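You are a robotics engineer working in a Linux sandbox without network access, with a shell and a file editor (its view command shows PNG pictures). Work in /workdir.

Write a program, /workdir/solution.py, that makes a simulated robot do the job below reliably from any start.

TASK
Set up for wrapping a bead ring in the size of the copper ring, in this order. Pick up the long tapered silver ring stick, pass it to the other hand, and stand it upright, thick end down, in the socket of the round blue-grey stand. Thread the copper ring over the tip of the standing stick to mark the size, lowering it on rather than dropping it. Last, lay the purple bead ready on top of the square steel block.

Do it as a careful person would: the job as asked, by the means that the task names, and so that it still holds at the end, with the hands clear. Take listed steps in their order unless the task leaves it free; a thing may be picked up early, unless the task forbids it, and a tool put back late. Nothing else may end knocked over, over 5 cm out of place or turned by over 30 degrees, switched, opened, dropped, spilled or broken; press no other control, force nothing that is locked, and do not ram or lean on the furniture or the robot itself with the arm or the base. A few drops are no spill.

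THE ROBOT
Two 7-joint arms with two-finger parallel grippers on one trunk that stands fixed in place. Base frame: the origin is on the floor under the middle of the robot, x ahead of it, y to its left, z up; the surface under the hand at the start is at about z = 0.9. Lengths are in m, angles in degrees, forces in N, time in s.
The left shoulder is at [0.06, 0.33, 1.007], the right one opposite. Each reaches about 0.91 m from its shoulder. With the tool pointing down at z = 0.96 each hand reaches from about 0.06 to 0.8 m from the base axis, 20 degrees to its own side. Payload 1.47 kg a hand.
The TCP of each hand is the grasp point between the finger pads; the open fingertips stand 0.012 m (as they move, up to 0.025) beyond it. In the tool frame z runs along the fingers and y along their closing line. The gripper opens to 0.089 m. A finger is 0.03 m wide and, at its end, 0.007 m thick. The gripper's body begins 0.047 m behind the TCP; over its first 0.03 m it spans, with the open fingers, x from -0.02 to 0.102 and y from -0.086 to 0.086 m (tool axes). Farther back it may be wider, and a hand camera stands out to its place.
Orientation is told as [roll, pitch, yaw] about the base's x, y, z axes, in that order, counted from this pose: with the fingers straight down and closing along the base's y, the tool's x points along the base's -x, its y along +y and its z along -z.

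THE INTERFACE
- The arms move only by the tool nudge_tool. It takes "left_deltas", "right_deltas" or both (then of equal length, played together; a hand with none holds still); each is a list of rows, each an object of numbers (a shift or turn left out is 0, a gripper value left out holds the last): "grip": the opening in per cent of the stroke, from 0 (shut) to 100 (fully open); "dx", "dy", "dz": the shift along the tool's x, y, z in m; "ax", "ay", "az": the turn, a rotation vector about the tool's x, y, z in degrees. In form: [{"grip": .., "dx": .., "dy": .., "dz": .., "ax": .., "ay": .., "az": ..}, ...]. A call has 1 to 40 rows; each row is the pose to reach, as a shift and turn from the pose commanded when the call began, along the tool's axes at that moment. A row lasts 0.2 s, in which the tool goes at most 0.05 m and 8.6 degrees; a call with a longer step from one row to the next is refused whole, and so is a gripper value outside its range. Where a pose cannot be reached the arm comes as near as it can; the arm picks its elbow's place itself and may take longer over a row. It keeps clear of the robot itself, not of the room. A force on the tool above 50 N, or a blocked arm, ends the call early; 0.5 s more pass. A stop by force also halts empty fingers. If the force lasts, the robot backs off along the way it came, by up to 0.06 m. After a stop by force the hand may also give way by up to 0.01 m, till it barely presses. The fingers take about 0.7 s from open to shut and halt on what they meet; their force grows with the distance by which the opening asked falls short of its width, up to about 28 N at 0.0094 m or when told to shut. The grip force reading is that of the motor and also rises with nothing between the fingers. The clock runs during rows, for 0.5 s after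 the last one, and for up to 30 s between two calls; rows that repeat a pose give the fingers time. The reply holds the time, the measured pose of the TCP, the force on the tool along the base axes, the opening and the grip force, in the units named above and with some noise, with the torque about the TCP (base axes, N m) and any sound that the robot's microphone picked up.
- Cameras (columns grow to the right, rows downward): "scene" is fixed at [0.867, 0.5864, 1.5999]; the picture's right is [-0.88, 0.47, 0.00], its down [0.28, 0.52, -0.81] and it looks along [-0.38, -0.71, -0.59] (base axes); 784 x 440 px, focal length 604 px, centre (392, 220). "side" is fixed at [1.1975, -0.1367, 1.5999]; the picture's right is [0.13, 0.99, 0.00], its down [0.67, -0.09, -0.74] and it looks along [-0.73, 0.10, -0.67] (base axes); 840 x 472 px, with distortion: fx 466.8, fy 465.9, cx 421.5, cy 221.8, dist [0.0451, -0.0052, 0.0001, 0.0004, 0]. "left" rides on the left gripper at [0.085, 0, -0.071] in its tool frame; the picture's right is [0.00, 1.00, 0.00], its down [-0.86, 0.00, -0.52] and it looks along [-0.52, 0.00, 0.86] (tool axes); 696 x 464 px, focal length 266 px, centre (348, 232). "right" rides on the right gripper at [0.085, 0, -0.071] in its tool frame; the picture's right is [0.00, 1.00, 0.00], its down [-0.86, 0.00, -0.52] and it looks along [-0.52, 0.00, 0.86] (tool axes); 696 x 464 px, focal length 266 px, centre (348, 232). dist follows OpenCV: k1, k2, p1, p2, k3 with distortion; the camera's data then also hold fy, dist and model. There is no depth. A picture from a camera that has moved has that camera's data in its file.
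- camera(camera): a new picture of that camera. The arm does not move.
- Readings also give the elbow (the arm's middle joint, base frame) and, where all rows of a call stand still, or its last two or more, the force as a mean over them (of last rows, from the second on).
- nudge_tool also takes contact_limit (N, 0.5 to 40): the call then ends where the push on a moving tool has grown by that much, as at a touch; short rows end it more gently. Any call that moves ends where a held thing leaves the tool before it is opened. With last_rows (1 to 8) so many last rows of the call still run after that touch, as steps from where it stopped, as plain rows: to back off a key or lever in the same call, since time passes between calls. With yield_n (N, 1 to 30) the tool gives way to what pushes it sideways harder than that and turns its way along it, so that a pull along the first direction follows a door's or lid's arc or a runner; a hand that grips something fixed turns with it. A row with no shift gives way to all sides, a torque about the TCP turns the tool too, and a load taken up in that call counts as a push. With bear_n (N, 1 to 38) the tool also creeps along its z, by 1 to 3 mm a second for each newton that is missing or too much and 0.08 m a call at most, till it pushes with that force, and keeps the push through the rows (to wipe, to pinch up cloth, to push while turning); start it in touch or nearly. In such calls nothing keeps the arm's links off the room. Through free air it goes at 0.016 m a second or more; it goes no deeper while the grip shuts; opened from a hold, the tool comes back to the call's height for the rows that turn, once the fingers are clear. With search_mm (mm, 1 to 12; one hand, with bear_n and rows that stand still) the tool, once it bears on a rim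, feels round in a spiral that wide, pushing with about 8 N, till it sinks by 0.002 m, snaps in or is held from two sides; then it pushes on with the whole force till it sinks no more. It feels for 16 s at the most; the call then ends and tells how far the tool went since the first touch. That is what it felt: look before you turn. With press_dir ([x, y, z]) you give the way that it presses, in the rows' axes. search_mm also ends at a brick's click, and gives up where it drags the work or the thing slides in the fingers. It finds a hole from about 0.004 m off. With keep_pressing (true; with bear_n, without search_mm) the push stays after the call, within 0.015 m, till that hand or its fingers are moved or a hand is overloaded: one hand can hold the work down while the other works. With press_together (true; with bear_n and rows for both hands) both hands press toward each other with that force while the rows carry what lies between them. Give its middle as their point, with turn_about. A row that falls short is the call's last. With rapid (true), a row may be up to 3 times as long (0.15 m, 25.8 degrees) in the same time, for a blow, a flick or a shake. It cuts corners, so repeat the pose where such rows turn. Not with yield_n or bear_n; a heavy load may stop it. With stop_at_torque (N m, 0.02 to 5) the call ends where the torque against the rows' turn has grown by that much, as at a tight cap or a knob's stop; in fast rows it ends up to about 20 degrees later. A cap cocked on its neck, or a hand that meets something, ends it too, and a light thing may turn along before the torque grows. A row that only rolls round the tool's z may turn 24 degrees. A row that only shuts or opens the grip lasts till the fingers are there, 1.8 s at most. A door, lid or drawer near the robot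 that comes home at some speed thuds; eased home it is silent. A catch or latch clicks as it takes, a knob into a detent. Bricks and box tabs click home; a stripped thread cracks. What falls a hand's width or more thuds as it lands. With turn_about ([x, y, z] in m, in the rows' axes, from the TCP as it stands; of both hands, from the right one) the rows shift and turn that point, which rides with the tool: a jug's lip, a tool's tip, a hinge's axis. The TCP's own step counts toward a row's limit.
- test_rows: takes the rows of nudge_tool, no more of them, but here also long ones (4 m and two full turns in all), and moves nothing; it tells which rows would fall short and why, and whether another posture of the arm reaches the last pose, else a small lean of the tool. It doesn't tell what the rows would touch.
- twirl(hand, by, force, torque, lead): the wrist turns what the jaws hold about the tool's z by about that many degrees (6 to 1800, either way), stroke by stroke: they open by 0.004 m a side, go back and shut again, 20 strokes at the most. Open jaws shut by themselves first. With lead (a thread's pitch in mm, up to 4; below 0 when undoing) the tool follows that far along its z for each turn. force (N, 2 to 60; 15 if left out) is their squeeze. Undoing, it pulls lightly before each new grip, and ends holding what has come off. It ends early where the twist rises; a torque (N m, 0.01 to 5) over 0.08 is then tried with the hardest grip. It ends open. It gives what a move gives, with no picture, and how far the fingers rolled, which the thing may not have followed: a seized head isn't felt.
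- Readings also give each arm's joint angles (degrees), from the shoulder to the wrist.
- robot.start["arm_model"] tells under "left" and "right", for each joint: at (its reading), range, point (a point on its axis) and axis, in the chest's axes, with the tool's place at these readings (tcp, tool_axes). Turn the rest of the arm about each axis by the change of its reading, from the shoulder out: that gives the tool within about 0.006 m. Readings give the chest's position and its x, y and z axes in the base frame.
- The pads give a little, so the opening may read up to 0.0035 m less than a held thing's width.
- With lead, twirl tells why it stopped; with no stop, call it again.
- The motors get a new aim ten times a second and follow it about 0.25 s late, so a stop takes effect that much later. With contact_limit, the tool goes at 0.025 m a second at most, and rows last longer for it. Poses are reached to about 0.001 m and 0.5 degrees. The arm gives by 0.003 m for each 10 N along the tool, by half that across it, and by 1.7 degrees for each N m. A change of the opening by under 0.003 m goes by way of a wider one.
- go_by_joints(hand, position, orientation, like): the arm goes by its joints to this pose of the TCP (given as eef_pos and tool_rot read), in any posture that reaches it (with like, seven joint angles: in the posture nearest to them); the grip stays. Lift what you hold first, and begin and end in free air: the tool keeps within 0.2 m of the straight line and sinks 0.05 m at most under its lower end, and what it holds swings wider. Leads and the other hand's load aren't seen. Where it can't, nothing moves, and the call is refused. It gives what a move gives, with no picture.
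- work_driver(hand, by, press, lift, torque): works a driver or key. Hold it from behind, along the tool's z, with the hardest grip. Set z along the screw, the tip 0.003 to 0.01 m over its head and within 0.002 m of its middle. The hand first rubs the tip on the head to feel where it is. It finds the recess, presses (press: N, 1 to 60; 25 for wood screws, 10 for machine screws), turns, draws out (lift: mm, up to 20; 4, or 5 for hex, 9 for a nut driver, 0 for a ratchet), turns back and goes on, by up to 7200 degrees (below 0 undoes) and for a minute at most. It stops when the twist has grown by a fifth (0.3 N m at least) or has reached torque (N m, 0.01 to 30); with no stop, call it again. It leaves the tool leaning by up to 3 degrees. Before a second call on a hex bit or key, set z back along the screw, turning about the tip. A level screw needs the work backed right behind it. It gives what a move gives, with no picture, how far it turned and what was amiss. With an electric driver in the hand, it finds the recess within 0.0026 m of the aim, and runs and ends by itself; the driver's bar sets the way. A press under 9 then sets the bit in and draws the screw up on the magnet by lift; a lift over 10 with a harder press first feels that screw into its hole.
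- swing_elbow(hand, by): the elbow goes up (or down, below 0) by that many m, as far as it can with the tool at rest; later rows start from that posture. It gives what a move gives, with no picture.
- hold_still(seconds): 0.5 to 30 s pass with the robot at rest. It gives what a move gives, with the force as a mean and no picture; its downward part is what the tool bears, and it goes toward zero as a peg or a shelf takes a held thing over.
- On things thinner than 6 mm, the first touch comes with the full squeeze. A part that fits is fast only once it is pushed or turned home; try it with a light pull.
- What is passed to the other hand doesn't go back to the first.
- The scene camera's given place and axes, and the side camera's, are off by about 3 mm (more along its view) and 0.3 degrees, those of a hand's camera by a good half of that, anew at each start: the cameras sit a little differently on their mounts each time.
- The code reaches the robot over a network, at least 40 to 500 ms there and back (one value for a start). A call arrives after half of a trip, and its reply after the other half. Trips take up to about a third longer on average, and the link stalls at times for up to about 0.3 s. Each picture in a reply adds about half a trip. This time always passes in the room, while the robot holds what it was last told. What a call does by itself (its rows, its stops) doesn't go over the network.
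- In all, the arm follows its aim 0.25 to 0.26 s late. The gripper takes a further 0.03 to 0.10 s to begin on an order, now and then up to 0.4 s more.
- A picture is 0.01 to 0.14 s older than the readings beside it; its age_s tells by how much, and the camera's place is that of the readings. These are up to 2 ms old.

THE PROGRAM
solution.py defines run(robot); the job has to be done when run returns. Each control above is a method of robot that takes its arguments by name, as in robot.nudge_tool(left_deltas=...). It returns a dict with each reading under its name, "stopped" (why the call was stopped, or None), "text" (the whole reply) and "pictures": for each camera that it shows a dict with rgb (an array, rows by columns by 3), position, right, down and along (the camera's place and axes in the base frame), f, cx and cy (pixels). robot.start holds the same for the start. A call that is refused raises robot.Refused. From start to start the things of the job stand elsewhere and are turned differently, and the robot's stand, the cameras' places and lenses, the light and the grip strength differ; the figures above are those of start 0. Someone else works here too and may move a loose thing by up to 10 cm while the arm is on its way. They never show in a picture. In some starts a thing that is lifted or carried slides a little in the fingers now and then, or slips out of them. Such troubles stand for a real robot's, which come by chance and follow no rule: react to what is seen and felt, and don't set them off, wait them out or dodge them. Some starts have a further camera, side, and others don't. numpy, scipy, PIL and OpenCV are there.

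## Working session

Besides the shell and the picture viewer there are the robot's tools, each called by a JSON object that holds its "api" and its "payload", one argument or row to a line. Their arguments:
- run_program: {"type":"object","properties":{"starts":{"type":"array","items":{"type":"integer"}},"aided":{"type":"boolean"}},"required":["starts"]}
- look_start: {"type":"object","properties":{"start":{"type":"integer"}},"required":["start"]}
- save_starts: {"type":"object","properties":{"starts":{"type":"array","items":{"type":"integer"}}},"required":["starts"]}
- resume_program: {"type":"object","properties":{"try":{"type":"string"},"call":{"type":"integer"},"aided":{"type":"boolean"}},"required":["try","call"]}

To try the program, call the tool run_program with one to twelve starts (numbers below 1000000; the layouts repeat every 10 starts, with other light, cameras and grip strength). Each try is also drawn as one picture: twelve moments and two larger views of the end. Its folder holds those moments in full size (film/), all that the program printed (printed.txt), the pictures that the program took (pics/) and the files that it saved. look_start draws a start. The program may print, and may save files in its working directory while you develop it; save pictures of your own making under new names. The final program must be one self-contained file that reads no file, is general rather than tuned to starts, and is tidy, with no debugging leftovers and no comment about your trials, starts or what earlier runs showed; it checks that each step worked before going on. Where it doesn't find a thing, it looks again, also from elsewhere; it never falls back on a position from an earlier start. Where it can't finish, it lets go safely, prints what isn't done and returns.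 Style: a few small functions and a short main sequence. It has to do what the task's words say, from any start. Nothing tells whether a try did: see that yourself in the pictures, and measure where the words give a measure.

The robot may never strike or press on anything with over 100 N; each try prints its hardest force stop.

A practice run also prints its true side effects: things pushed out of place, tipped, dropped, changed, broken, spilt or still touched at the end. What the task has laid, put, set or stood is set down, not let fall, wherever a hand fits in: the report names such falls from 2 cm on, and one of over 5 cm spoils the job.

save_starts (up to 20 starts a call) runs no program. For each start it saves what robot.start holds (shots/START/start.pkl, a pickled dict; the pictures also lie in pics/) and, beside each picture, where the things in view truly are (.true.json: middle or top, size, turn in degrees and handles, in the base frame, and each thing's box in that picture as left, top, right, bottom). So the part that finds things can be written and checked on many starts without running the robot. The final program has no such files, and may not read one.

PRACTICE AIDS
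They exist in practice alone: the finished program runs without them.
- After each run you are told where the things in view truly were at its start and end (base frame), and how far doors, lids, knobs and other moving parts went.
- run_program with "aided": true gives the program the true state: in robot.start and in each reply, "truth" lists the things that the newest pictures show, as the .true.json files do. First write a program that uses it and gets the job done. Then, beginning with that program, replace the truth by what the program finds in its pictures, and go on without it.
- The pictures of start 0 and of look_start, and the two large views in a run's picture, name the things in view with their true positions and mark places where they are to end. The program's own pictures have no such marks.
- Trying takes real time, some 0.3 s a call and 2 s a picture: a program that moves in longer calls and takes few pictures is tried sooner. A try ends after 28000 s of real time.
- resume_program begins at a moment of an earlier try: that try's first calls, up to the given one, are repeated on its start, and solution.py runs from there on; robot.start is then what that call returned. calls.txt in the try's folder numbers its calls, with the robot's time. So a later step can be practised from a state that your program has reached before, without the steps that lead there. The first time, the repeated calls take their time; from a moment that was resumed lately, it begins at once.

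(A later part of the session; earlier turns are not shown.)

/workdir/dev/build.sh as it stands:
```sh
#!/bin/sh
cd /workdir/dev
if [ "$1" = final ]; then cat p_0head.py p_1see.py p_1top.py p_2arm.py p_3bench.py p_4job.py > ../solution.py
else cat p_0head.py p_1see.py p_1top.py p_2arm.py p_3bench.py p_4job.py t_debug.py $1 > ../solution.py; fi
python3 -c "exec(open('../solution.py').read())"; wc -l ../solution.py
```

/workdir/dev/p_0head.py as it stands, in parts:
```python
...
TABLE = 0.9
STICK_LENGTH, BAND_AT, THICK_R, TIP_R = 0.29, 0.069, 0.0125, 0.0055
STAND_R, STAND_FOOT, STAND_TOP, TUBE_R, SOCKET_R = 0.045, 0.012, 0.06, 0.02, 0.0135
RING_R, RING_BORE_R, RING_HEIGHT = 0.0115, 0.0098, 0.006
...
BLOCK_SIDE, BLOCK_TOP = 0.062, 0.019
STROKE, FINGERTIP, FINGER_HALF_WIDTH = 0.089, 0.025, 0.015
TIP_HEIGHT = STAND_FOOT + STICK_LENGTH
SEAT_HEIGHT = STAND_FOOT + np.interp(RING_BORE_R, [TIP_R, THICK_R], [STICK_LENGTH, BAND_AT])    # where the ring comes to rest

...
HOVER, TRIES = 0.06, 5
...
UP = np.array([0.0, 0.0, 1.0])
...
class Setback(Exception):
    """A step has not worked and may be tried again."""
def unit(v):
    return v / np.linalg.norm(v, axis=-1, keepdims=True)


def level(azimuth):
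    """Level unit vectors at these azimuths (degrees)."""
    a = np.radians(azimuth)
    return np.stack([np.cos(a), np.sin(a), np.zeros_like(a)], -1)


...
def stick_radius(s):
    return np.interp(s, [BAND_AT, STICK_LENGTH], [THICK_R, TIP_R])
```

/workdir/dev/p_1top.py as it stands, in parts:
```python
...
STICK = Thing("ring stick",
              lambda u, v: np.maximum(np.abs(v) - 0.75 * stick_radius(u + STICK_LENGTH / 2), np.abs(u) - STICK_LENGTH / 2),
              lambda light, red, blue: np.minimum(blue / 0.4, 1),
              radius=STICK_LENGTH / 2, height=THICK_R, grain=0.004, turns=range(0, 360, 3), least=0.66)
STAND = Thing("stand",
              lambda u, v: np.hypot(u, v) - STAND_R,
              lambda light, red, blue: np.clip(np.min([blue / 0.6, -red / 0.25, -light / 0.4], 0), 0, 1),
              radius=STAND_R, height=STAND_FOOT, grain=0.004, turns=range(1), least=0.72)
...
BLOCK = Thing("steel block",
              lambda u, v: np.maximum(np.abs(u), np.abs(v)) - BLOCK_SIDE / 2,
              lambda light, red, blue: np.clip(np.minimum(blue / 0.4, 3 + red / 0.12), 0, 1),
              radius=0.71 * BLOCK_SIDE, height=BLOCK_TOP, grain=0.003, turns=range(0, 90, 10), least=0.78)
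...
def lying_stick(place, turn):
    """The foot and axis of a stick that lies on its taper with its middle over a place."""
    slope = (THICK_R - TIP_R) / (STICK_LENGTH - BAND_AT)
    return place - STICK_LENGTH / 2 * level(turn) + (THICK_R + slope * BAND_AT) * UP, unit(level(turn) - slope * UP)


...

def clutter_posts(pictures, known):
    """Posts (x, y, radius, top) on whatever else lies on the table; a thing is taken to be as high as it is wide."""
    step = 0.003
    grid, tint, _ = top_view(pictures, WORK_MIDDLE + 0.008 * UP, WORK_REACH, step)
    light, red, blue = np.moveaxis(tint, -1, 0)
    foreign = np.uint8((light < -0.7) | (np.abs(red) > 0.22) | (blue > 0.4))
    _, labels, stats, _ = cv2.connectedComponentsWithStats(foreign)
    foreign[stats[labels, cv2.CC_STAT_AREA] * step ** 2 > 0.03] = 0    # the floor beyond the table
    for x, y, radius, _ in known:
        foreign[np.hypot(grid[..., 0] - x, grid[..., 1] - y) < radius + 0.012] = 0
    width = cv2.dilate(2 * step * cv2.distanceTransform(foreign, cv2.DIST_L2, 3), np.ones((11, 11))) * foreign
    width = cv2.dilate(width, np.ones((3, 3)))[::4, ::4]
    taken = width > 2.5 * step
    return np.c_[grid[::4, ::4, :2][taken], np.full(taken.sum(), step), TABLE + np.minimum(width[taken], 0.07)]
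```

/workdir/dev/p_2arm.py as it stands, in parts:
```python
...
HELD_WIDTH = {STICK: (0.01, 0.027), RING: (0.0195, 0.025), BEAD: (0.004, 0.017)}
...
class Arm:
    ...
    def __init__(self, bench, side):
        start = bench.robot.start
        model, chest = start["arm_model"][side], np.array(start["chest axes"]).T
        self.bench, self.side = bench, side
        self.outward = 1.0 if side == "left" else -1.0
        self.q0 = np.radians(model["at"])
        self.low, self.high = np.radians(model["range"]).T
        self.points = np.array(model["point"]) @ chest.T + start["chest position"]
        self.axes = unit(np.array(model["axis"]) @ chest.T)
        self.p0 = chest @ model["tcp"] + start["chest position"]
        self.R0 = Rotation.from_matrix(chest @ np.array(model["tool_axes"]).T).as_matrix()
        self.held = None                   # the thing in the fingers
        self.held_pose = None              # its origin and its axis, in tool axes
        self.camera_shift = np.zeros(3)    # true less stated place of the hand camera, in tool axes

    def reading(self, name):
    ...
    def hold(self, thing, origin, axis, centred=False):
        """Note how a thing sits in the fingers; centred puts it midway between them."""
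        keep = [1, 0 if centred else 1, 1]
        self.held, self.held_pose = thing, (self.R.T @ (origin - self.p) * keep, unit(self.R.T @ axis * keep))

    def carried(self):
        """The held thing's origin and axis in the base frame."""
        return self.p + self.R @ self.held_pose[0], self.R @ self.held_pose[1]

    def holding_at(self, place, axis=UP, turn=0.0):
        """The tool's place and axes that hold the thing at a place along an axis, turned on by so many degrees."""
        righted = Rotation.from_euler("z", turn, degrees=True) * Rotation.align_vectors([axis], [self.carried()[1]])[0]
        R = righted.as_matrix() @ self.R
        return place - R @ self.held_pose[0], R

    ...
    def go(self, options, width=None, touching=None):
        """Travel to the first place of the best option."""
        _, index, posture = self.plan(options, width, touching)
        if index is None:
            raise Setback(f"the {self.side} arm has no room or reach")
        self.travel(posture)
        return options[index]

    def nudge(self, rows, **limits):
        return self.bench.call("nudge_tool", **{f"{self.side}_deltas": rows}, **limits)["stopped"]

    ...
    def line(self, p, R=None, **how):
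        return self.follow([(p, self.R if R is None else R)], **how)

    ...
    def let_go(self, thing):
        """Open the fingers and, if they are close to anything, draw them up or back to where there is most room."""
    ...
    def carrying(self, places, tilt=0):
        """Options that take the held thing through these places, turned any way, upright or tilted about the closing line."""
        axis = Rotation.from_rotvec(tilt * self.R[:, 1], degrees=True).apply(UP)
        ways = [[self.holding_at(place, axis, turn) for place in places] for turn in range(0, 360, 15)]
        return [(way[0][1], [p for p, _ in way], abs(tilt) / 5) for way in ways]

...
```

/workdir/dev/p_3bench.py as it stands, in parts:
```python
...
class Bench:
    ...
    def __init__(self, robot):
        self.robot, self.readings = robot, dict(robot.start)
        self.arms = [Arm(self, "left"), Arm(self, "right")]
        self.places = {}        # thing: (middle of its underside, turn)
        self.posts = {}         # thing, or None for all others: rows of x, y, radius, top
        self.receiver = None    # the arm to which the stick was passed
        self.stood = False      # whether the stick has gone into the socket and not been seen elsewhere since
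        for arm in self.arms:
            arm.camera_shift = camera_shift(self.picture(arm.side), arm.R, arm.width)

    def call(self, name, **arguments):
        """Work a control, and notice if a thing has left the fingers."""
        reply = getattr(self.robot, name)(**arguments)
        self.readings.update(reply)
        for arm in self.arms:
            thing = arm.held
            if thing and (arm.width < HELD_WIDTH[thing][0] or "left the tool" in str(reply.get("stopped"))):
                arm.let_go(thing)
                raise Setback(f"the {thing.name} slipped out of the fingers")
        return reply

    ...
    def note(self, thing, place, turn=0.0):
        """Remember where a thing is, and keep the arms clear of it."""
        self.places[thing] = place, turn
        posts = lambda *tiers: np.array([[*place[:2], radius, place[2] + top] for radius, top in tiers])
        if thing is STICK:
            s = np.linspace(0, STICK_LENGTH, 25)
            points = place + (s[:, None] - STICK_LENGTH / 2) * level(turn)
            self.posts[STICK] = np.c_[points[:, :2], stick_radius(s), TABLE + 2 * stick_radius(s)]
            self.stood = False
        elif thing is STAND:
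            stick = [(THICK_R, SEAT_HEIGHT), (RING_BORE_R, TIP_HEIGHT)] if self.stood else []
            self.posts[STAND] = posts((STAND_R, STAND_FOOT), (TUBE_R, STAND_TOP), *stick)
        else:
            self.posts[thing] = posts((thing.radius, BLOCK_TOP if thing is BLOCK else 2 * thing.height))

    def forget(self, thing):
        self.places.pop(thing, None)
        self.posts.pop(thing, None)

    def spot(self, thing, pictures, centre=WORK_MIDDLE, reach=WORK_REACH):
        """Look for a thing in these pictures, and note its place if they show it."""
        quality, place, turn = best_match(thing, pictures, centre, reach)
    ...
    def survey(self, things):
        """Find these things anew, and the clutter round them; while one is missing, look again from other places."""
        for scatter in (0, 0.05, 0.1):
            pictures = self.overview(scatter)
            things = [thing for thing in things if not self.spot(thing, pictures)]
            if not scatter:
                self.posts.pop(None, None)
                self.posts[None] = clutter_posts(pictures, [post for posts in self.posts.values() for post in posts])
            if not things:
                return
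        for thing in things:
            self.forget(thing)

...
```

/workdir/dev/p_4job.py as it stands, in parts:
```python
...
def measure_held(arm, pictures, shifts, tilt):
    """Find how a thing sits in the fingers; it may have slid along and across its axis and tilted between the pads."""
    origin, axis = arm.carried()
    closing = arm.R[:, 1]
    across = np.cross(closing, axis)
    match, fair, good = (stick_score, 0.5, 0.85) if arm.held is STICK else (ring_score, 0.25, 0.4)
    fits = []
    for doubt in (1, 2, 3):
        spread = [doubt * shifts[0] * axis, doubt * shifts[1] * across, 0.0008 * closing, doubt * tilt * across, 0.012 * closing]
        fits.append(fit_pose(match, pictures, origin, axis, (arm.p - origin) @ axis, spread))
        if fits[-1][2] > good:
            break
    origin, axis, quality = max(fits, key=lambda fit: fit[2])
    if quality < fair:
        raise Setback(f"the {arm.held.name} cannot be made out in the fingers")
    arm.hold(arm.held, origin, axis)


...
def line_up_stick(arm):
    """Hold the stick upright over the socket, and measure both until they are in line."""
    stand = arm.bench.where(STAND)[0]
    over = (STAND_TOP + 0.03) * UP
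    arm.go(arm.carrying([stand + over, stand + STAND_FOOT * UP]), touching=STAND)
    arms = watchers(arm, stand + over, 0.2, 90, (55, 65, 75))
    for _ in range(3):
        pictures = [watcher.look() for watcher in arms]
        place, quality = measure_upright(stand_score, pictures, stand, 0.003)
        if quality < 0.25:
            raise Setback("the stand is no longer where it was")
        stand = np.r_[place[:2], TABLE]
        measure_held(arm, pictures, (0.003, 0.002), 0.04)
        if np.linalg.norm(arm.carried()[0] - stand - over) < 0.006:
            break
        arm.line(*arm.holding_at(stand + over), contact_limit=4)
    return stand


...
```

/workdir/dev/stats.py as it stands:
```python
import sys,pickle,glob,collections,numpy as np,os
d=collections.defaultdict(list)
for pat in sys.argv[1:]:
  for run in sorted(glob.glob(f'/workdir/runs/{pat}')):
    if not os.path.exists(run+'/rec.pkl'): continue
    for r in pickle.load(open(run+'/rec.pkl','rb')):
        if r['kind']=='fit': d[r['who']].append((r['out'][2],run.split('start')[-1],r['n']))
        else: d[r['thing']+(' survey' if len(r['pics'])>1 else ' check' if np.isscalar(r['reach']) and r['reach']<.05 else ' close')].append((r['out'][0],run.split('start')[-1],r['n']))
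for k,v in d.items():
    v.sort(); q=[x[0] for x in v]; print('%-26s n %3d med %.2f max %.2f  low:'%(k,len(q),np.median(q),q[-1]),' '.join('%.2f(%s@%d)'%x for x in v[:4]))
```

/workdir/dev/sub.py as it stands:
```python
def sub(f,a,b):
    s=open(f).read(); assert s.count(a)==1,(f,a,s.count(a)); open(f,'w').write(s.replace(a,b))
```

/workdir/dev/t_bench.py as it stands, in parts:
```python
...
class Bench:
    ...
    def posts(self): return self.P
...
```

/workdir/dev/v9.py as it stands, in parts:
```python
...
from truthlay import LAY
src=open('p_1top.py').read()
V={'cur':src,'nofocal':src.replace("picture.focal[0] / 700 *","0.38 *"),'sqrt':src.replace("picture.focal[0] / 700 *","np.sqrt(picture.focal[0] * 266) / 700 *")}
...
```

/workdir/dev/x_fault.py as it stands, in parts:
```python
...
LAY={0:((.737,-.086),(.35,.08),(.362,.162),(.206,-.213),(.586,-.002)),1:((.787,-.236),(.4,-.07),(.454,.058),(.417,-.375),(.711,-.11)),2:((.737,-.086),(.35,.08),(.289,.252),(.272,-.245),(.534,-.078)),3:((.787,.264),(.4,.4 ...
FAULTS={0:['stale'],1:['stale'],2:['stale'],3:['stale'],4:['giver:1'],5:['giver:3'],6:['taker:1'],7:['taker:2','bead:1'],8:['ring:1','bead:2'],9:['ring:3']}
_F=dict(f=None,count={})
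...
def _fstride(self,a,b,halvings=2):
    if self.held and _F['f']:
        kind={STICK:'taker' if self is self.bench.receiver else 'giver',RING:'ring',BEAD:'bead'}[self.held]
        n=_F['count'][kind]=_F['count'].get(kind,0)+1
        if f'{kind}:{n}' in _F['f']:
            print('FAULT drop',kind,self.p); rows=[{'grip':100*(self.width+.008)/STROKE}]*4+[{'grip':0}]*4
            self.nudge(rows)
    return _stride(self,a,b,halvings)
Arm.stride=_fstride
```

```bash
cd /workdir; ls runs | tail -15; dev/lg '020_*46*' 0 200 | head -150
```

```text
019_start105
019_start106
019_start107
019_start108
019_start109
020_start40
020_start41
020_start42
020_start43
020_start44
020_start45
020_start46
020_start47
020_start48
020_start49
MATCH ring stick q 0.77 [ 0.723 -0.087 0.9 ] 180.0 6
SLIDE [ 0.748 -0.087 0.9 ]
MATCH stand q 0.91 [0.35 0.08 0.9 ] -1.0 6
MATCH copper ring q 0.74 [0.4 0.2333 0.9 ] -1.0 6
MATCH purple bead q 0.87 [0.263 0.049 0.9 ] 45.0 6
MATCH steel block q 0.92 [ 0.496 -0.2392 0.9 ] 47.5 6
FAULTS 6 ['taker:1']
 21 nudge r t51.7 [0.1995, -0.6204, 1.2501] [0.0, 0.0, 120.2] F [-0.06, 0.25, -0.22] w 0.055
MATCH ring stick q 0.80 [ 0.724 -0.087 0.9 ] 180.0 1
SLIDE [ 0.736 -0.087 0.9 ]
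 27 nudge r t65.3 [0.7411, -0.0864, 0.9358] [0.1, 15.0, 179.9] F [-0.25, -0.16, -0.07] w 0.055
 28 nudge r t68.5 [0.7409, -0.0873, 0.9251] [0.0, 15.1, 179.9] F [0.35, -0.3, 1.33] w 0.055
 29 nudge r t70.6 [0.7409, -0.0875, 0.9285] [0.0, 15.4, 179.9] F [-1.78, -1.1, 6.02] w 0.0211
 30 nudge r t72.5 [0.7405, -0.0878, 0.983] [0.0, 15.0, 179.9] F [-0.2, -0.09, -2.33] w 0.0211
 31 nudge l t75.0 [0.1998, 0.6197, 1.25] [0.1, -0.1, -120.0] F [0.07, 0.2, 0.04] w 0.0548
FIT pass_stick.held stick_score q 1.39 origin [0.5805 0.118 0.9792] d [ 0.3 -0.8 -0.4] axis [-0.008 0.006 1. ] was [-0.003 0.002 1. ] mid [0.5793 0.1189 1.1242] ([0.58, 0.119, 1.124], -39.0, 0)
 38 nudge r t93.1 [0.5713, 0.103, 1.1208] [3.4, -76.5, 56.5] F [-0.14, -0.14, -2.21] w 0.0211
 39 nudge l t94.6 [0.5066, 0.1614, 1.0687] [-0.3, -60.0, -29.6] F [-0.3, 0.15, 0.32] w 0.0548
 40 nudge l t99.1 [0.5752, 0.1197, 1.0686] [0.7, -59.9, -30.5] F [0.21, 0.03, 0.32] w 0.0548
 41 nudge l t101.0 [0.5753, 0.1199, 1.0685] [0.6, -59.9, -30.4] F [0.38, 0.47, -0.24] w 0.0247
 42 nudge r t102.8 [0.5716, 0.1029, 1.121] [3.9, -76.5, 56.0] F [0.17, -0.21, 0.62] w 0.0544
 43 nudge r t106.8 [0.5381, 0.043, 1.1363] [3.3, -76.5, 56.5] F [0.02, -0.35, -0.04] w 0.0544
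FAULT drop taker [0.5752 0.1193 1.068 ]
 47 nudge l t117.7 [0.5754, 0.1196, 1.0681] [0.7, -59.9, -30.5] F [-0.04, 0.01, 0.03] w 0.0196
FIT line_up_stick.upright stand_score q 0.40 origin [0.3501 0.0792 0.9001] d [ 0.1 -0.8 0.1] axis [-0.001 -0. 1. ] was [0. 0. 1.] mid ([0.35, 0.08, 0.93], -90.0, 0)
FIT line_up_stick.held stick_score q 0.23 origin [0.3404 0.0758 0.9979] d [-9.4 -4.6 7.7] axis [0.099 0.055 0.994] was [ 0.004 -0.002 1. ] mid [0.3547 0.0838 1.1419] ([0.352, 0.081, 1.054], 7.0, 18)
FIT line_up_stick.held stick_score q 0.34 origin [0.3549 0.0818 1.0057] d [ 5.1 1.4 15.5] axis [-0.001 0.008 1. ] was [ 0.004 -0.002 1. ] mid [0.3548 0.0829 1.1507] ([0.352, 0.081, 1.054], 7.0, 18)
FIT line_up_stick.held stick_score q 0.77 origin [0.3741 0.0845 0.9804] d [24.2 4.1 -9.8] axis [-0.061 0.01 0.998] was [ 0.004 -0.002 1. ] mid [0.3652 0.086 1.1251] ([0.352, 0.081, 1.054], 7.0, 18)
 54 nudge l t141.3 [0.3276, 0.0721, 1.0882] [2.6, -57.5, 12.9] F [2.49, 0.81, -2.44] w 0.0196
FIT line_up_stick.upright stand_score q 0.14 origin [0.3479 0.076 0.9001] d [-2.2 -3.2 0.1] axis [0. 0. 1.] was [0. 0. 1.] mid ([0.334, 0.076, 0.93], -91.0, 0)
SETBACK the stand is no longer where it was
Setback: the stand is no longer where it was.
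SETBACK the right arm has no room or reach
SETBACK the right arm has no room or reach
MATCH stand q 0.84 [0.335 0.074 0.9 ] -1.0 4
FIT line_up_stick.upright stand_score q 0.15 origin [0.3365 0.0676 0.8996] d [ 1.5 -6.4 -0.4] axis [ 0. -0. 1.] was [0. 0. 1.] mid ([0.324, 0.062, 0.93], -91.0, 0)
SETBACK the stand is no longer where it was
Setback: the stand is no longer where it was.
SETBACK the right arm has no room or reach
SETBACK the right arm has no room or reach
MATCH stand q 0.82 [0.323 0.06 0.9 ] -1.0 4
FIT line_up_stick.upright stand_score q 0.12 origin [0.3252 0.0541 0.8998] d [ 2.2 -5.9 -0.2] axis [ 0. -0.001 1. ] was [0. 0. 1.] mid ([0.313, 0.048, 0.93], -93.0, 0)
SETBACK the stand is no longer where it was
Setback: the stand is no longer where it was.
SETBACK the right arm has no room or reach
SETBACK the right arm has no room or reach
MATCH stand q 0.82 [0.313 0.046 0.9 ] -1.0 4
FIT line_up_stick.upright stand_score q 0.13 origin [0.3141 0.0406 0.8997] d [ 1.1 -5.4 -0.3] axis [-0. -0. 1.] was [0. 0. 1.] mid ([0.302, 0.034, 0.93], -95.0, 0)
SETBACK the stand is no longer where it was
Setback: the stand is no longer where it was.
SETBACK the right arm has no room or reach
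SETBACK the right arm has no room or reach
MATCH stand q 0.81 [0.302 0.032 0.9 ] -1.0 4
FIT line_up_stick.upright stand_score q 0.12 origin [0.3034 0.027 0.8998] d [ 1.4 -5. -0.2] axis [-0. -0.001 1. ] was [0. 0. 1.] mid ([0.29, 0.021, 0.93], -98.0, 0)
SETBACK the stand is no longer where it was
Setback: the stand is no longer where it was.
Not done: pass the stick to the other hand and stand it in the socket; thread the copper ring on the stick; lay the purple bead on the block
 131 nudge l t304.2 [0.4492, 0.0002, 0.9473] [0.1, 33.3, 90.0] F [-0.05, 0.22, -1.36] w 0.0186
 132 nudge l t308.2 [0.4508, 0.0001, 0.9295] [0.0, 33.3, 90.0] F [1.0, -0.9, -0.5] w 0.0186 stopped in row 16 (left hand): TOUCH
 133 nudge l t309.8 [0.45, 0.0004, 0.9294] [0.0, 33.3, 90.0] F [0.35, -0.24, -0.08] w 0.0548
 134 nudge l t313.9 [0.4521, 0.0381, 0.988] [0.0, 33.3, 90.0] F [-0.1, -0.03, -0.02] w 0.0548
```

```bash
cd /workdir; for s in 40 41 42 43; do echo == $s; dev/lg "020_*t$s" 0 400 | grep -E 'MATCH|SETBACK|STALE|FAULT' | cut -c1-120 | awk '!seen[$0]++' | tail -n +7; done | head -150
```

```text
== 40
STALE ring stick [-0.0457 0.0398 0. ]
STALE stand [ 0.0591 -0.0485 0. ]
STALE copper ring [0.0681 0.029 0. ]
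STALE purple bead [ 0.0437 -0.0724 0. ]
STALE steel block [-0.063 0.0099 0. ]
MATCH ring stick q 0.88 [ 0.7363 -0.0872 0.9 ] 179.25 1
MATCH ring stick q 0.85 [ 0.7363 -0.0852 0.9 ] 180.0 1
MATCH ring stick q 0.85 [ 0.7443 -0.0862 0.9 ] 180.0 1
SETBACK the stand is no longer where it was
SETBACK the right arm has no room or reach
MATCH stand q 0.90 [0.349 0.081 0.9 ] -1.0 5
MATCH copper ring q 0.54 [0.3623 0.1621 0.9 ] -1.0 1
MATCH copper ring q 0.72 [0.362 0.1621 0.9 ] -1.0 1
MATCH purple bead q 0.81 [ 0.2057 -0.2129 0.9 ] 45.0 1
MATCH purple bead q 0.88 [ 0.2057 -0.2134 0.9 ] 30.0 1
MATCH steel block q 0.91 [ 0.586 -0.0014 0.9 ] 12.5 1
SETBACK the left arm has no room or reach
MATCH steel block q 0.93 [ 0.5868 -0.0015 0.9 ] 12.5 4
MATCH steel block q 0.93 [ 0.5868 -0.0023 0.9 ] 12.5 1
MATCH purple bead q 0.86 [0.5893 0.0052 0.919 ] 150.0 1
== 41
STALE ring stick [-0.0328 -0.0705 0. ]
STALE stand [-0.0494 0.0617 0. ]
STALE copper ring [0.0885 0.0316 0. ]
STALE purple bead [0.0623 0.0387 0. ]
STALE steel block [-0.0802 -0.025 0. ]
MATCH ring stick q 0.81 [ 0.7862 -0.2335 0.9 ] 180.75 1
MATCH ring stick q 0.86 [ 0.7872 -0.2354 0.9 ] 180.0 1
MATCH ring stick q 0.85 [ 0.7872 -0.2354 0.9 ] 180.0 1
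SETBACK the stand is no longer where it was
SETBACK the right arm has no room or reach
MATCH stand q 0.89 [ 0.399 -0.07 0.9 ] -1.0 5
MATCH copper ring q 0.38 [0.4533 0.0567 0.9 ] -1.0 1
MATCH copper ring q 0.77 [0.4537 0.0575 0.9 ] -1.0 1
MATCH copper ring q 0.77 [0.454 0.0582 0.9 ] -1.0 1
MATCH purple bead q 0.00 [ 0.3538 -0.4623 0.9 ] -30.0 1
MATCH purple bead q 0.86 [ 0.4168 -0.3753 0.9 ] 172.5 1
MATCH purple bead q 0.87 [ 0.4173 -0.3753 0.9 ] -7.5 1
MATCH steel block q 0.89 [ 0.7106 -0.1098 0.9 ] 22.5 1
SETBACK the left arm has no room or reach
MATCH steel block q 0.92 [ 0.712 -0.1103 0.9 ] 22.5 4
MATCH steel block q 0.89 [ 0.7098 -0.111 0.9 ] 22.5 1
MATCH purple bead q 0.87 [ 0.7123 -0.112 0.919 ] 60.0 1
== 42
STALE ring stick [-0.0328 -0.0705 0. ]
STALE stand [-0.0494 0.0617 0. ]
STALE copper ring [0.0885 0.0316 0. ]
STALE purple bead [0.0623 0.0387 0. ]
STALE steel block [-0.0802 -0.025 0. ]
MATCH ring stick q 0.80 [ 0.7222 -0.0835 0.9 ] 180.75 1
MATCH ring stick q 0.87 [ 0.7372 -0.0842 0.9 ] 180.0 1
MATCH ring stick q 0.80 [ 0.7242 -0.0872 0.9 ] 180.0 1
SETBACK the stand is no longer where it was
SETBACK the right arm has no room or reach
MATCH stand q 0.89 [0.35 0.081 0.9 ] -1.0 5
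MATCH copper ring q 0.51 [0.2883 0.2517 0.9 ] -1.0 1
MATCH copper ring q 0.75 [0.2898 0.2517 0.9 ] -1.0 1
MATCH purple bead q 0.88 [ 0.2718 -0.2458 0.9 ] 150.0 1
MATCH purple bead q 0.88 [ 0.2718 -0.2453 0.9 ] 157.5 1
MATCH steel block q 0.92 [ 0.5336 -0.0775 0.9 ] 57.5 1
SETBACK the left arm has no room or reach
MATCH steel block q 0.93 [ 0.5343 -0.0788 0.9 ] 57.5 4
MATCH steel block q 0.90 [ 0.5335 -0.0765 0.9 ] 57.5 1
MATCH purple bead q 0.86 [ 0.5345 -0.076 0.919 ] 157.5 1
== 43
STALE ring stick [-0.0442 -0.0613 0. ]
STALE stand [0.0462 0.0536 0. ]
STALE copper ring [-0.0294 0.085 0. ]
STALE purple bead [0.0521 0.0399 0. ]
STALE steel block [0.0324 0.0585 0. ]
MATCH ring stick q 0.75 [0.7428 0.2657 0.9 ] 180.75 1
MATCH ring stick q 0.85 [0.7878 0.2644 0.9 ] 180.0 1
MATCH ring stick q 0.78 [0.8128 0.2634 0.9 ] 180.0 1
SETBACK the right arm has no room or reach
SETBACK the left arm has no room or reach
MATCH stand q 0.89 [0.4 0.431 0.9 ] -1.0 4
MATCH copper ring q 0.61 [0.4774 0.3763 0.9 ] -1.0 1
MATCH copper ring q 0.76 [0.4774 0.3745 0.9 ] -1.0 1
MATCH purple bead q 0.00 [0.3656 0.1364 0.9 ] -30.0 1
MATCH purple bead q 0.82 [0.4391 0.2229 0.9 ] 52.5 1
MATCH purple bead q 0.90 [0.4391 0.2234 0.9 ] 52.5 1
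MATCH steel block q 0.30 [0.5292 0.0022 0.9 ] 30.0 1
MATCH steel block q 0.91 [0.6117 0.0735 0.9 ] 55.0 1
MATCH steel block q 0.87 [0.6115 0.072 0.9 ] 55.0 4
MATCH steel block q 0.92 [0.6123 0.0735 0.9 ] 55.0 1
MATCH purple bead q 0.87 [0.6073 0.0795 0.919 ] 45.0 1
```

```bash
cd /workdir; dev/lg '020_*48' 0 400 | grep -E 'MATCH|SETBACK|STALE|FAULT' | cut -c1-140 | head -60; cat dev/moved.py
```

```text
MATCH ring stick q 0.78 [ 0.724 -0.084 0.9 ] 180.0 6
MATCH stand q 0.91 [0.349 0.081 0.9 ] -1.0 6
MATCH copper ring q 0.73 [0.3779 0.1924 0.9 ] -1.0 6
MATCH purple bead q 0.73 [ 0.213 -0.16 0.9 ] 112.5 6
MATCH steel block q 0.92 [ 0.493 -0.222 0.9 ] 65.0 6
FAULTS 8 ['ring:1', 'bead:2']
MATCH ring stick q 0.86 [ 0.737 -0.086 0.9 ] 180.0 1
MATCH ring stick q 0.85 [ 0.743 -0.085 0.9 ] 180.0 1
MATCH copper ring q 0.73 [0.3783 0.192 0.9 ] -1.0 1
FAULT drop ring [0.385 0.1928 0.9866]
SETBACK the copper ring slipped out of the fingers
MATCH stand q 0.93 [0.349 0.082 0.9 ] -1.0 6
MATCH copper ring q 0.72 [0.3786 0.198 0.9 ] -1.0 6
MATCH copper ring q 0.71 [0.3771 0.1991 0.9 ] -1.0 1
MATCH purple bead q 0.82 [ 0.212 -0.1605 0.9 ] 112.5 1
MATCH steel block q 0.91 [ 0.4945 -0.2235 0.9 ] 65.0 1
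FAULT drop bead [ 0.4974 -0.2254 0.9874]
SETBACK the purple bead slipped out of the fingers
MATCH purple bead q 0.82 [ 0.5325 -0.191 0.919 ] 22.5 1
MATCH purple bead q 0.49 [ 0.53 -0.199 0.919] 22.5 1
MATCH purple bead q 0.79 [ 0.5265 -0.1855 0.919 ] 60.0 1
MATCH steel block q 0.89 [ 0.493 -0.222 0.9 ] 65.0 6
MATCH purple bead q 0.83 [ 0.5335 -0.1845 0.9 ] 30.0 6
SETBACK the left arm has no room or reach
MATCH purple bead q 0.00 [ 0.465 -0.254 0.919] 0.0 1
MATCH purple bead q 0.00 [ 0.519 -0.252 0.919] 0.0 1
MATCH purple bead q 0.68 [ 0.523 -0.184 0.919] 60.0 1
MATCH steel block q 0.90 [ 0.4923 -0.2228 0.9 ] 65.0 6
MATCH purple bead q 0.84 [ 0.5325 -0.1855 0.9 ] 30.0 6
SETBACK the left arm has no room or reach
MATCH purple bead q 0.00 [ 0.4683 -0.2348 0.919 ] 120.0 1
MATCH purple bead q 0.00 [ 0.5183 -0.2527 0.919 ] -30.0 1
MATCH purple bead q 0.62 [ 0.5228 -0.1847 0.919 ] 67.5 1
MATCH steel block q 0.89 [ 0.493 -0.2228 0.9 ] 65.0 6
MATCH purple bead q 0.82 [ 0.5335 -0.1855 0.9 ] 30.0 6
SETBACK the left arm has no room or reach
MATCH purple bead q 0.00 [ 0.467 -0.2248 0.919 ] 90.0 1
MATCH purple bead q 0.00 [ 0.517 -0.2547 0.919 ] 0.0 1
MATCH purple bead q 0.61 [ 0.5225 -0.1847 0.919 ] 67.5 1
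MATCH steel block q 0.90 [ 0.4923 -0.222 0.9 ] 65.0 6
MATCH purple bead q 0.83 [ 0.532 -0.185 0.9 ] 30.0 6
SETBACK the left arm has no room or reach
MATCH purple bead q 0.00 [ 0.4663 -0.236 0.919 ] 120.0 1
MATCH purple bead q 0.00 [ 0.4963 -0.218 0.919 ] 30.0 1
MATCH purple bead q 0.70 [ 0.5233 -0.184 0.919 ] 60.0 1
import sys,pickle,glob,numpy as np,os
np.set_printoptions(precision=3,suppress=True)
for pat in sys.argv[1:]:
  for run in sorted(glob.glob(f'/workdir/runs/{pat}')):
    if not os.path.exists(run+'/rec.pkl'): continue
    last={}; out=[]
    for r in pickle.load(open(run+'/rec.pkl','rb')):
        if r['kind']=='match' and not (np.isscalar(r['reach']) and r['reach']<.05):
            p=r['out'][1]; t=r['thing']
            if t in last and np.linalg.norm((p-last[t])[1 if 'stick' in t else 0:])>.008: out.append(f"{t}@{r['n']} {last[t][:2]}->{p[:2]} q{r['out'][0]:.2f}")
            last[t]=p
        if r['kind']=='fit' and r['who'].endswith('held'):
            d=np.linalg.norm(r['out'][0]-r['origin'])*1e3; a=np.degrees(np.arccos(min(1,r['out'][1]@r['axis'])))
            if d>3.5 or a>(3 if 'stick' in r['match'] else 8): out.append(f"{r['who']}@{r['n']} {d:.1f}mm {a:.0f}deg q{r['out'][2]:.2f}")
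    if out: print(run.split('/')[-1],'; '.join(out))
```

```bash
cd /workdir; python3 dev/stats.py '019_*' ; python3 dev/stats.py '020_*'; python3 dev/moved.py '019_*' '018_*' '017_*' '016_*' | cut -c1-250; ls runs | cut -c1-3 | uniq -c
```

```text
ring stick survey          n  10 med 0.79 max 0.82  low: 0.77(102@16) 0.77(109@17) 0.78(103@17) 0.78(106@16)
stand survey               n  10 med 0.90 max 0.92  low: 0.86(109@17) 0.89(102@16) 0.90(104@16) 0.90(107@17)
copper ring survey         n  11 med 0.66 max 0.79  low: 0.42(102@16) 0.58(102@32) 0.58(106@16) 0.64(108@16)
purple bead survey         n  13 med 0.75 max 0.87  low: 0.42(108@16) 0.56(109@17) 0.61(108@32) 0.68(102@16)
steel block survey         n  12 med 0.89 max 0.91  low: 0.81(102@16) 0.85(109@17) 0.87(101@17) 0.89(105@16)
ring stick close           n  14 med 0.84 max 0.87  low: 0.80(100@25) 0.80(109@26) 0.81(106@26) 0.81(102@39)
pass_stick.held            n  10 med 1.31 max 1.48  low: 1.22(108@53) 1.25(104@38) 1.28(106@39) 1.30(105@38)
line_up_stick.upright      n  11 med 0.42 max 0.47  low: 0.33(108@70) 0.36(109@54) 0.38(109@57) 0.40(107@58)
line_up_stick.held         n  13 med 1.01 max 1.33  low: 0.79(108@70) 0.80(108@70) 0.80(108@70) 0.93(101@58)
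stick_stands.upright       n  10 med 1.88 max 2.04  low: 1.27(102@80) 1.38(108@79) 1.70(105@62) 1.73(104@61)
copper ring close          n  10 med 0.76 max 0.78  low: 0.70(104@71) 0.72(100@71) 0.74(103@75) 0.75(106@72)
thread_ring.upright        n  10 med 0.92 max 1.04  low: 0.78(109@87) 0.83(102@104) 0.85(101@92) 0.87(107@91)
thread_ring.held           n  10 med 0.52 max 0.62  low: 0.46(108@103) 0.47(102@104) 0.48(101@92) 0.49(107@91)
ring_is_on                 n  10 med 0.46 max 0.58  low: 0.41(108@112) 0.43(107@100) 0.44(105@94) 0.45(101@101)
purple bead close          n  11 med 0.88 max 0.89  low: 0.75(105@103) 0.79(104@136) 0.81(106@105) 0.86(101@109)
steel block close          n  10 med 0.92 max 0.93  low: 0.87(105@112) 0.90(101@119) 0.91(107@117) 0.92(106@114)
purple bead check          n  12 med 0.86 max 0.89  low: 0.00(104@112) 0.35(105@119) 0.84(109@126) 0.84(107@124)
ring stick survey          n  13 med 0.77 max 0.82  low: 0.66(45@51) 0.70(45@67) 0.75(42@16) 0.76(45@16)
stand survey               n  25 med 0.89 max 0.93  low: 0.81(46@118) 0.82(46@100) 0.82(46@83) 0.84(46@66)
copper ring survey         n  23 med 0.42 max 0.81  low: 0.30(49@194) 0.31(49@124) 0.32(49@237) 0.32(49@292)
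purple bead survey         n  15 med 0.81 max 0.87  low: 0.73(48@16) 0.73(47@17) 0.74(47@132) 0.77(43@17)
steel block survey         n  19 med 0.91 max 0.93  low: 0.86(47@17) 0.87(43@143) 0.87(41@17) 0.89(48@222)
ring stick close           n  21 med 0.85 max 0.88  low: 0.74(45@73) 0.75(43@25) 0.78(43@29) 0.79(44@57)
pass_stick.held            n  10 med 1.38 max 1.49  low: 1.16(44@71) 1.21(43@42) 1.32(47@39) 1.32(41@44)
line_up_stick.upright      n  19 med 0.39 max 0.51  low: 0.00(40@59) 0.00(42@58) 0.01(41@60) 0.12(46@90)
line_up_stick.held         n  13 med 1.08 max 1.31  low: 0.23(46@53) 0.34(46@53) 0.77(46@53) 0.99(48@52)
stick_stands.upright       n   9 med 1.82 max 1.90  low: 1.53(43@79) 1.76(47@63) 1.78(42@92) 1.81(45@110)
copper ring close          n  15 med 0.73 max 0.78  low: 0.38(41@102) 0.51(42@103) 0.54(40@106) 0.61(43@87)
thread_ring.upright        n   8 med 0.94 max 1.05  low: 0.81(41@120) 0.85(47@85) 0.88(44@121) 0.93(48@118)
thread_ring.held           n   8 med 0.51 max 0.55  low: 0.46(47@85) 0.50(43@103) 0.50(48@118) 0.50(41@120)
ring_is_on                 n  26 med 0.03 max 0.56  low: -0.00(48@82) 0.00(48@84) 0.01(48@80) 0.02(49@259)
purple bead close          n  15 med 0.85 max 0.90  low: 0.00(41@136) 0.00(43@120) 0.78(45@150) 0.78(44@140)
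steel block close          n  13 med 0.91 max 0.93  low: 0.30(43@132) 0.85(47@148) 0.88(45@159) 0.89(41@162)
purple bead check          n  25 med 0.49 max 0.87  low: 0.00(47@112) 0.00(47@115) 0.00(47@117) 0.00(48@176)
019_start104 pass_stick.held@38 8.7mm 3deg q1.25; purple bead@127 [0.486 0.036]->[0.481 0.048] q0.85
019_start105 purple bead@134 [ 0.202 -0.151]->[0.615 0.117] q0.74
019_start106 pass_stick.held@39 15.5mm 1deg q1.28
019_start108 pass_stick.held@53 7.6mm 3deg q1.22
019_start109 pass_stick.held@40 4.1mm 0deg q1.31; line_up_stick.held@54 4.6mm 0deg q1.20
018_start30 pass_stick.held@39 8.3mm 3deg q1.45; insert_stick.held@104 3.9mm 0deg q1.36
017_start30 line_up_stick.held@56 13.9mm 1deg q0.49; line_up_stick.held@56 15.5mm 1deg q0.49; line_up_stick.held@66 12.5mm 7deg q0.40; line_up_stick.held@66 14.0mm 2deg q0.55
017_start32 line_up_stick.held@54 12.4mm 0deg q0.57
017_start36 pass_stick.held@38 37.0mm 15deg q1.27
017_start37 pass_stick.held@40 24.7mm 10deg q1.19
016_start10 insert_stick.held@63 5.3mm 4deg q1.15; insert_stick.held@71 4.5mm 4deg q1.15; insert_stick.held@88 6.0mm 5deg q1.08; insert_stick.held@96 4.0mm 3deg q1.13; insert_stick.held@122 5.1mm 4deg q1.09
016_start11 insert_stick.held@66 5.3mm 5deg q1.35; insert_stick.held@74 7.3mm 6deg q1.33; insert_stick.held@90 10.0mm 8deg q1.25; insert_stick.held@116 6.7mm 4deg q1.36; insert_stick.held@141 9.3mm 6deg q1.42; insert_stick.held@149 5.4mm 4deg q1.35
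016_start13 insert_stick.held@63 6.3mm 5deg q1.23; insert_stick.held@89 8.3mm 7deg q1.12; insert_stick.held@97 7.9mm 6deg q1.21; insert_stick.held@123 7.8mm 6deg q1.35; insert_stick.held@140 9.7mm 8deg q1.33; insert_stick.held@148 7.8mm 6deg q1.25
      1 002
      1 003
      1 005
      1 006
      1 007
      2 008
     12 009
      3 010
      1 011
      3 012
      1 013
      1 014
      3 015
      3 016
     10 017
      2 018
     10 019
     10 020
```

```bash
cd /workdir; python3 - <<'P'
import glob,re
for f in sorted(glob.glob('runs/01[5-9]_*/log.txt')+glob.glob('runs/020_*/log.txt')):
    seq={'l':[],'r':[]}
    for l in open(f):
        m=re.match(r'  (\d+) \w+ ([lr]) t.* w ([\d.]+)',l)
        if m: seq[m[2]].append((int(m[1]),float(m[3])))
    out=[]
    for s in 'lr':
        run=[]
        for n,w in seq[s]+[(0,1)]:
            if w<.028: run.append(w)
            elif run:
                out.append(f"{s}:{run[0]*1e3:.1f}[{(min(run)-run[0])*1e3:+.1f},{(max(run)-run[0])*1e3:+.1f}]"); run=[]
    print(f.split('/')[1],' '.join(out))
P
```

```text
015_start10 l:24.6[+0.0,+0.0] r:21.6[+0.0,+0.0]
015_start11 l:25.0[-1.1,+0.0] r:21.7[-1.1,+0.0]
015_start13 l:21.7[+0.0,+0.0] r:24.4[-0.5,+0.0]
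016_start10 l:24.6[-0.7,+0.0] r:21.5[+0.0,+0.0]
016_start11 l:24.1[-0.9,+0.0] r:21.6[+0.0,+0.0]
016_start13 l:21.2[+0.0,+0.0] r:23.7[+0.0,+0.0]
017_start30 l:24.7[+0.0,+0.0] l:22.4[-0.3,+0.0] l:11.3[+0.0,+0.0] r:21.2[+0.0,+0.0]
017_start31 l:24.8[+0.0,+0.0] r:21.0[+0.0,+0.0] r:22.8[+0.0,+0.0] r:11.5[+0.0,+0.0]
017_start32 l:24.9[+0.0,+0.0] l:22.9[+0.0,+0.0] r:21.6[+0.0,+0.0] r:11.1[+0.0,+0.0]
017_start33 l:21.2[+0.0,+0.0] l:23.0[+0.0,+0.0] l:11.4[+0.0,+0.0] r:24.7[+0.0,+0.0]
017_start34 l:24.7[-0.7,+0.0] l:22.6[+0.0,+0.0] r:21.4[+0.0,+0.0] r:10.4[+0.0,+0.0]
017_start35 l:24.4[-0.1,+0.0] l:22.7[-0.3,+0.0] l:10.9[+0.0,+0.0] r:21.0[+0.0,+0.0]
017_start36 l:24.9[-0.9,+0.0] l:22.8[-0.5,+0.0] r:21.1[-0.4,+0.0] r:11.2[+0.0,+0.0]
017_start37 l:24.8[-1.0,+0.0] r:20.7[+0.0,+0.0] r:22.2[-0.2,+0.0] r:11.4[+0.0,+0.0]
017_start38 l:25.2[-1.0,+0.0] l:22.6[+0.0,+0.0] r:21.5[+0.0,+0.0] r:11.8[+0.0,+0.0]
017_start39 l:24.6[-0.7,+0.0] l:22.3[+0.0,+0.0] r:21.5[+0.0,+0.0] r:11.5[+0.0,+0.0]
018_start30 l:24.4[-0.4,+0.0] r:21.2[-0.4,+0.0]
018_start39 l:24.1[+0.0,+0.0] r:21.2[+0.0,+0.0]
019_start100 l:24.5[-0.6,+0.0] l:22.9[+0.0,+0.0] l:11.3[+0.0,+0.0] r:21.4[+0.0,+0.0]
019_start101 l:25.1[+0.0,+0.0] r:21.2[+0.0,+0.0] r:23.0[+0.0,+0.0] r:11.6[+0.0,+0.0]
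019_start102 l:24.8[+0.0,+0.3] l:22.8[+0.0,+0.0] r:21.1[+0.0,+0.0] r:11.8[+0.0,+0.0]
019_start103 l:21.3[+0.0,+0.0] l:22.9[+0.0,+0.0] l:11.4[+0.0,+0.0] r:25.1[+0.0,+0.0]
019_start104 l:24.2[-0.4,+0.0] l:22.6[-0.4,+0.0] r:21.4[-0.7,+0.0] r:0.0[+0.0,+0.0] r:11.7[+0.0,+0.0]
019_start105 l:25.2[-0.4,+0.0] l:22.3[+0.0,+0.0] l:11.3[+0.0,+0.0] r:21.3[+0.0,+0.0]
019_start106 l:24.5[-0.6,+0.0] l:22.9[-1.0,+0.0] r:22.2[-0.7,+0.0] r:11.2[+0.0,+0.0]
019_start107 l:24.8[+0.0,+0.0] r:21.0[+0.0,+0.0] r:22.7[+0.0,+0.0] r:11.3[+0.0,+0.0]
019_start108 l:24.2[+0.0,+0.0] l:22.6[+0.0,+0.0] r:21.0[-0.2,+0.0] r:11.6[+0.0,+0.0]
019_start109 l:24.8[-0.8,+0.0] l:22.6[+0.0,+0.0] r:21.7[-0.4,+0.0] r:11.5[-0.4,+0.0]
020_start40 l:24.8[-1.2,+0.0] l:22.9[-0.8,+0.0] r:21.1[+0.0,+0.0] r:11.3[+0.0,+0.0]
020_start41 l:24.6[-0.4,+0.0] r:21.7[+0.0,+0.0] r:22.0[+0.0,+0.0] r:11.2[+0.0,+0.0]
020_start42 l:24.7[+0.0,+0.0] l:22.8[+0.0,+0.0] r:21.6[-0.5,+0.0] r:15.6[+0.0,+0.0]
020_start43 l:21.6[+0.0,+0.0] l:22.1[+0.0,+0.0] l:11.0[+0.0,+0.0] r:25.2[-1.1,+0.0]
020_start44 l:24.8[+0.0,+0.0] l:22.8[+0.0,+0.0] r:21.3[-21.3,+0.0] r:21.2[+0.0,+0.0] r:11.6[+0.0,+0.0]
020_start45 l:21.6[+0.0,+0.0] l:22.8[+0.0,+0.0] l:11.2[+0.0,+0.0] r:21.3[-21.2,+0.0] r:24.9[-0.5,+0.0]
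020_start46 l:24.7[-6.1,+0.0] r:21.1[+0.0,+0.0]
020_start47 l:25.2[-1.1,+0.0] r:21.6[-0.1,+0.0] r:22.8[-0.2,+0.0] r:11.7[-11.7,+0.0] r:11.5[+0.0,+0.0]
020_start48 l:25.1[-0.1,+0.0] l:23.0[-23.0,+0.0] l:23.0[-0.5,+0.0] r:21.2[+0.0,+0.0] r:11.4[-11.4,+0.0]
020_start49 l:24.7[+0.0,+0.0] l:22.7[-22.7,+0.0] r:21.0[+0.0,+0.0]
```

```bash
cd /workdir/dev; python3 - <<'P'
from sub import sub
sub('p_0head.py',"TIP_HEIGHT = STAND_FOOT","TAPER = (THICK_R - TIP_R) / (STICK_LENGTH - BAND_AT)\nTIP_HEIGHT = STAND_FOOT")
sub('p_0head.py',"SEAT_HEIGHT = STAND_FOOT + np.interp(RING_BORE_R, [TIP_R, THICK_R], [STICK_LENGTH, BAND_AT])    # where the ring comes to rest",
 "SEAT_HEIGHT = TIP_HEIGHT - (RING_BORE_R - TIP_R) / TAPER    # where the ring comes to rest")
sub('p_1top.py',"""    slope = (THICK_R - TIP_R) / (STICK_LENGTH - BAND_AT)
    return place - STICK_LENGTH / 2 * level(turn) + (THICK_R + slope * BAND_AT) * UP, unit(level(turn) - slope * UP)""",
"""    return place - STICK_LENGTH / 2 * level(turn) + (THICK_R + TAPER * BAND_AT) * UP, unit(level(turn) - TAPER * UP)""")
sub('p_1top.py','''def clutter_posts(pictures, known):
    """Posts (x, y, radius, top) on whatever else lies on the table; a thing is taken to be as high as it is wide."""''',
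'''def apart_from(points, posts):
    """Which of these points lie clear of all posts (x, y, radius, top)."""
    return np.all([np.hypot(points[..., 0] - x, points[..., 1] - y) > radius + 0.012 for x, y, radius, _ in posts], 0)


def clutter_posts(pictures, known):
    """Posts on whatever lies on the table apart from the known ones; a thing is taken to be as high as it is wide."""''')
sub('p_1top.py',"""    foreign = np.uint8((light < -0.7) | (np.abs(red) > 0.22) | (blue > 0.4))
""","""    foreign = np.uint8((light < -0.7) | (np.abs(red) > 0.22) | (blue > 0.4))
""")
sub('p_1top.py',"""    for x, y, radius, _ in known:
        foreign[np.hypot(grid[..., 0] - x, grid[..., 1] - y) < radius + 0.012] = 0
""","""    foreign *= apart_from(grid, known)
""")
sub('p_2arm.py',"""        self.held_pose = None              # its origin and its axis, in tool axes
""","""        self.held_pose = None              # its origin and its axis, in tool axes
        self.held_width = None             # the opening when that pose was noted
""")
sub('p_2arm.py',"""        self.held, self.held_pose = thing, (self.R.T @ (origin - self.p) * keep, unit(self.R.T @ axis * keep))
""","""        self.held, self.held_width = thing, self.width
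        self.held_pose = self.R.T @ (origin - self.p) * keep, unit(self.R.T @ axis * keep)

    def feel_load(self, stopped):
        \"\"\"Notice from the opening if the held thing has left the fingers, or if the stick has slid down its taper.\"\"\"
        thing = self.held
        if thing and (self.width < HELD_WIDTH[thing][0] or "left the tool" in str(stopped)):
            self.let_go(thing)
            raise Setback(f"the {thing.name} slipped out of the fingers")
        if thing is STICK and self.width < self.held_width - 0.002:
            foot, axis = self.carried()
            self.hold(STICK, foot - (self.held_width - self.width) / (2 * TAPER) * axis, axis)
""")
sub('p_3bench.py','''        """Work a control, and notice if a thing has left the fingers."""
''','''        """Work a control, and keep its readings."""
''')
sub('p_3bench.py',"""            thing = arm.held
            if thing and (arm.width < HELD_WIDTH[thing][0] or "left the tool" in str(reply.get("stopped"))):
                arm.let_go(thing)
                raise Setback(f"the {thing.name} slipped out of the fingers")
""","""            arm.feel_load(reply.get("stopped"))
""")
sub('p_3bench.py',"""        self.places = {}        # thing: (middle of its underside, turn)
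        self.posts = {}         # thing, or None for all others: rows of x, y, radius, top
        self.receiver = None    # the arm to which the stick was passed
        self.stood = False      # whether the stick has gone into the socket and not been seen elsewhere since
""","""        self.places = {}                         # thing: (middle of its underside, turn)
        self.posts = {None: np.zeros((0, 4))}    # thing, or None for all others: rows of x, y, radius, top
        self.receiver = None                     # the arm to which the stick was passed
        self.stood = False                       # whether the stick has gone into the socket and not been seen elsewhere since
""")
s=open('p_3bench.py').read()
a=s.index("        self.places[thing] = place, turn\n"); b=s.index("    def forget")
s=s[:a]+'''        if thing is STICK:
            radii = stick_radius(np.linspace(0, STICK_LENGTH, 25))
            parts = zip(np.linspace(-0.5, 0.5, 25) * STICK_LENGTH, 0 * radii, radii, 2 * radii)
        elif thing is STAND:
            parts = [(0, 0, STAND_R, STAND_FOOT), (0, 0, TUBE_R, STAND_TOP)]
            parts += [(0, 0, THICK_R, SEAT_HEIGHT), (0, 0, RING_BORE_R, TIP_HEIGHT)] * self.stood
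        elif thing is BLOCK:
            parts = [(u, v, 0.11 * BLOCK_SIDE, BLOCK_TOP) for u, v in product(np.linspace(-0.4, 0.4, 5) * BLOCK_SIDE, repeat=2)]
        else:
            parts = [(0, 0, thing.radius, 2 * thing.height)]
        self.stood &= thing is not STICK
        self.places[thing] = place, turn
        self.posts[thing] = np.array([[*(place + u * level(turn) + v * level(turn + 90))[:2], radius, TABLE + top]
                                      for u, v, radius, top in parts])
        self.posts[None] = self.posts[None][apart_from(self.posts[None], self.posts[thing])]

'''+s[b:]
open('p_3bench.py','w').write(s)
sub('p_3bench.py',"""                self.posts.pop(None, None)
                self.posts[None] = clutter_posts(pictures, [post for posts in self.posts.values() for post in posts])
""","""                self.posts[None] = clutter_posts(pictures, [post for thing in self.places for post in self.posts[thing]])
""")
sub('p_4job.py',"""    arm.go(arm.carrying([stand + over, stand + STAND_FOOT * UP]), touching=STAND)
""","""    arm.go(arm.carrying([stand + over + HOVER * UP, stand + over, stand + STAND_FOOT * UP]), touching=STAND)
    arm.line(*arm.holding_at(stand + over), contact_limit=4)
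""")
sub('p_4job.py',"for doubt in (1, 2, 3):","for doubt in (1, 2, 4):")
P
grep -n "def sub" -A8 sub.py; python3 - <<'P'
import numpy as np
print(np.all([],0), np.all([np.zeros(0,bool)],0))
x=np.ones((2,2),np.uint8); x*=np.all([],0); print(x)
P
```

```text
1:def sub(f,a,b):
2-    s=open(f).read(); assert s.count(a)==1,(f,a,s.count(a)); open(f,'w').write(s.replace(a,b))
True []
[[1 1]
 [1 1]]
```

```bash
cd /workdir/dev; python3 - <<'P'
from sub import sub
sub('x_fault.py',"FAULTS={0:['stale'],1:['stale'],2:['stale'],3:['stale'],4:['giver:1'],5:['giver:3'],6:['taker:1'],7:['taker:2','bead:1'],8:['ring:1','bead:2'],9:['ring:3']}",
"FAULTS={0:['stale'],1:['taker:1','bead:2'],2:['fall','taker:1'],3:['fall','taker:1','bead:2'],4:['giver:2','ring:2'],5:['giver:3'],6:['taker:1'],7:['fall','taker:1','bead:1'],8:['ring:1','bead:2'],9:['ring:3']}")
sub('x_fault.py',"            self.nudge(rows)\n","""            if 'fall' in _F['f'] and kind=='taker':
                rows=[{'grip':100,'ay':8},{'grip':100,'ay':16}]+[{'grip':100,'ay':16,'dz':-.04,'dx':-.03}]*8+[{'grip':0,'ay':16,'dz':-.04,'dx':-.03}]*5
                self.nudge([{'ay':7},{'ay':14},{'ay':14}])
            self.nudge(rows)
""")
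P
./build.sh x_fault.py
```

```text
1148 ../solution.py
```

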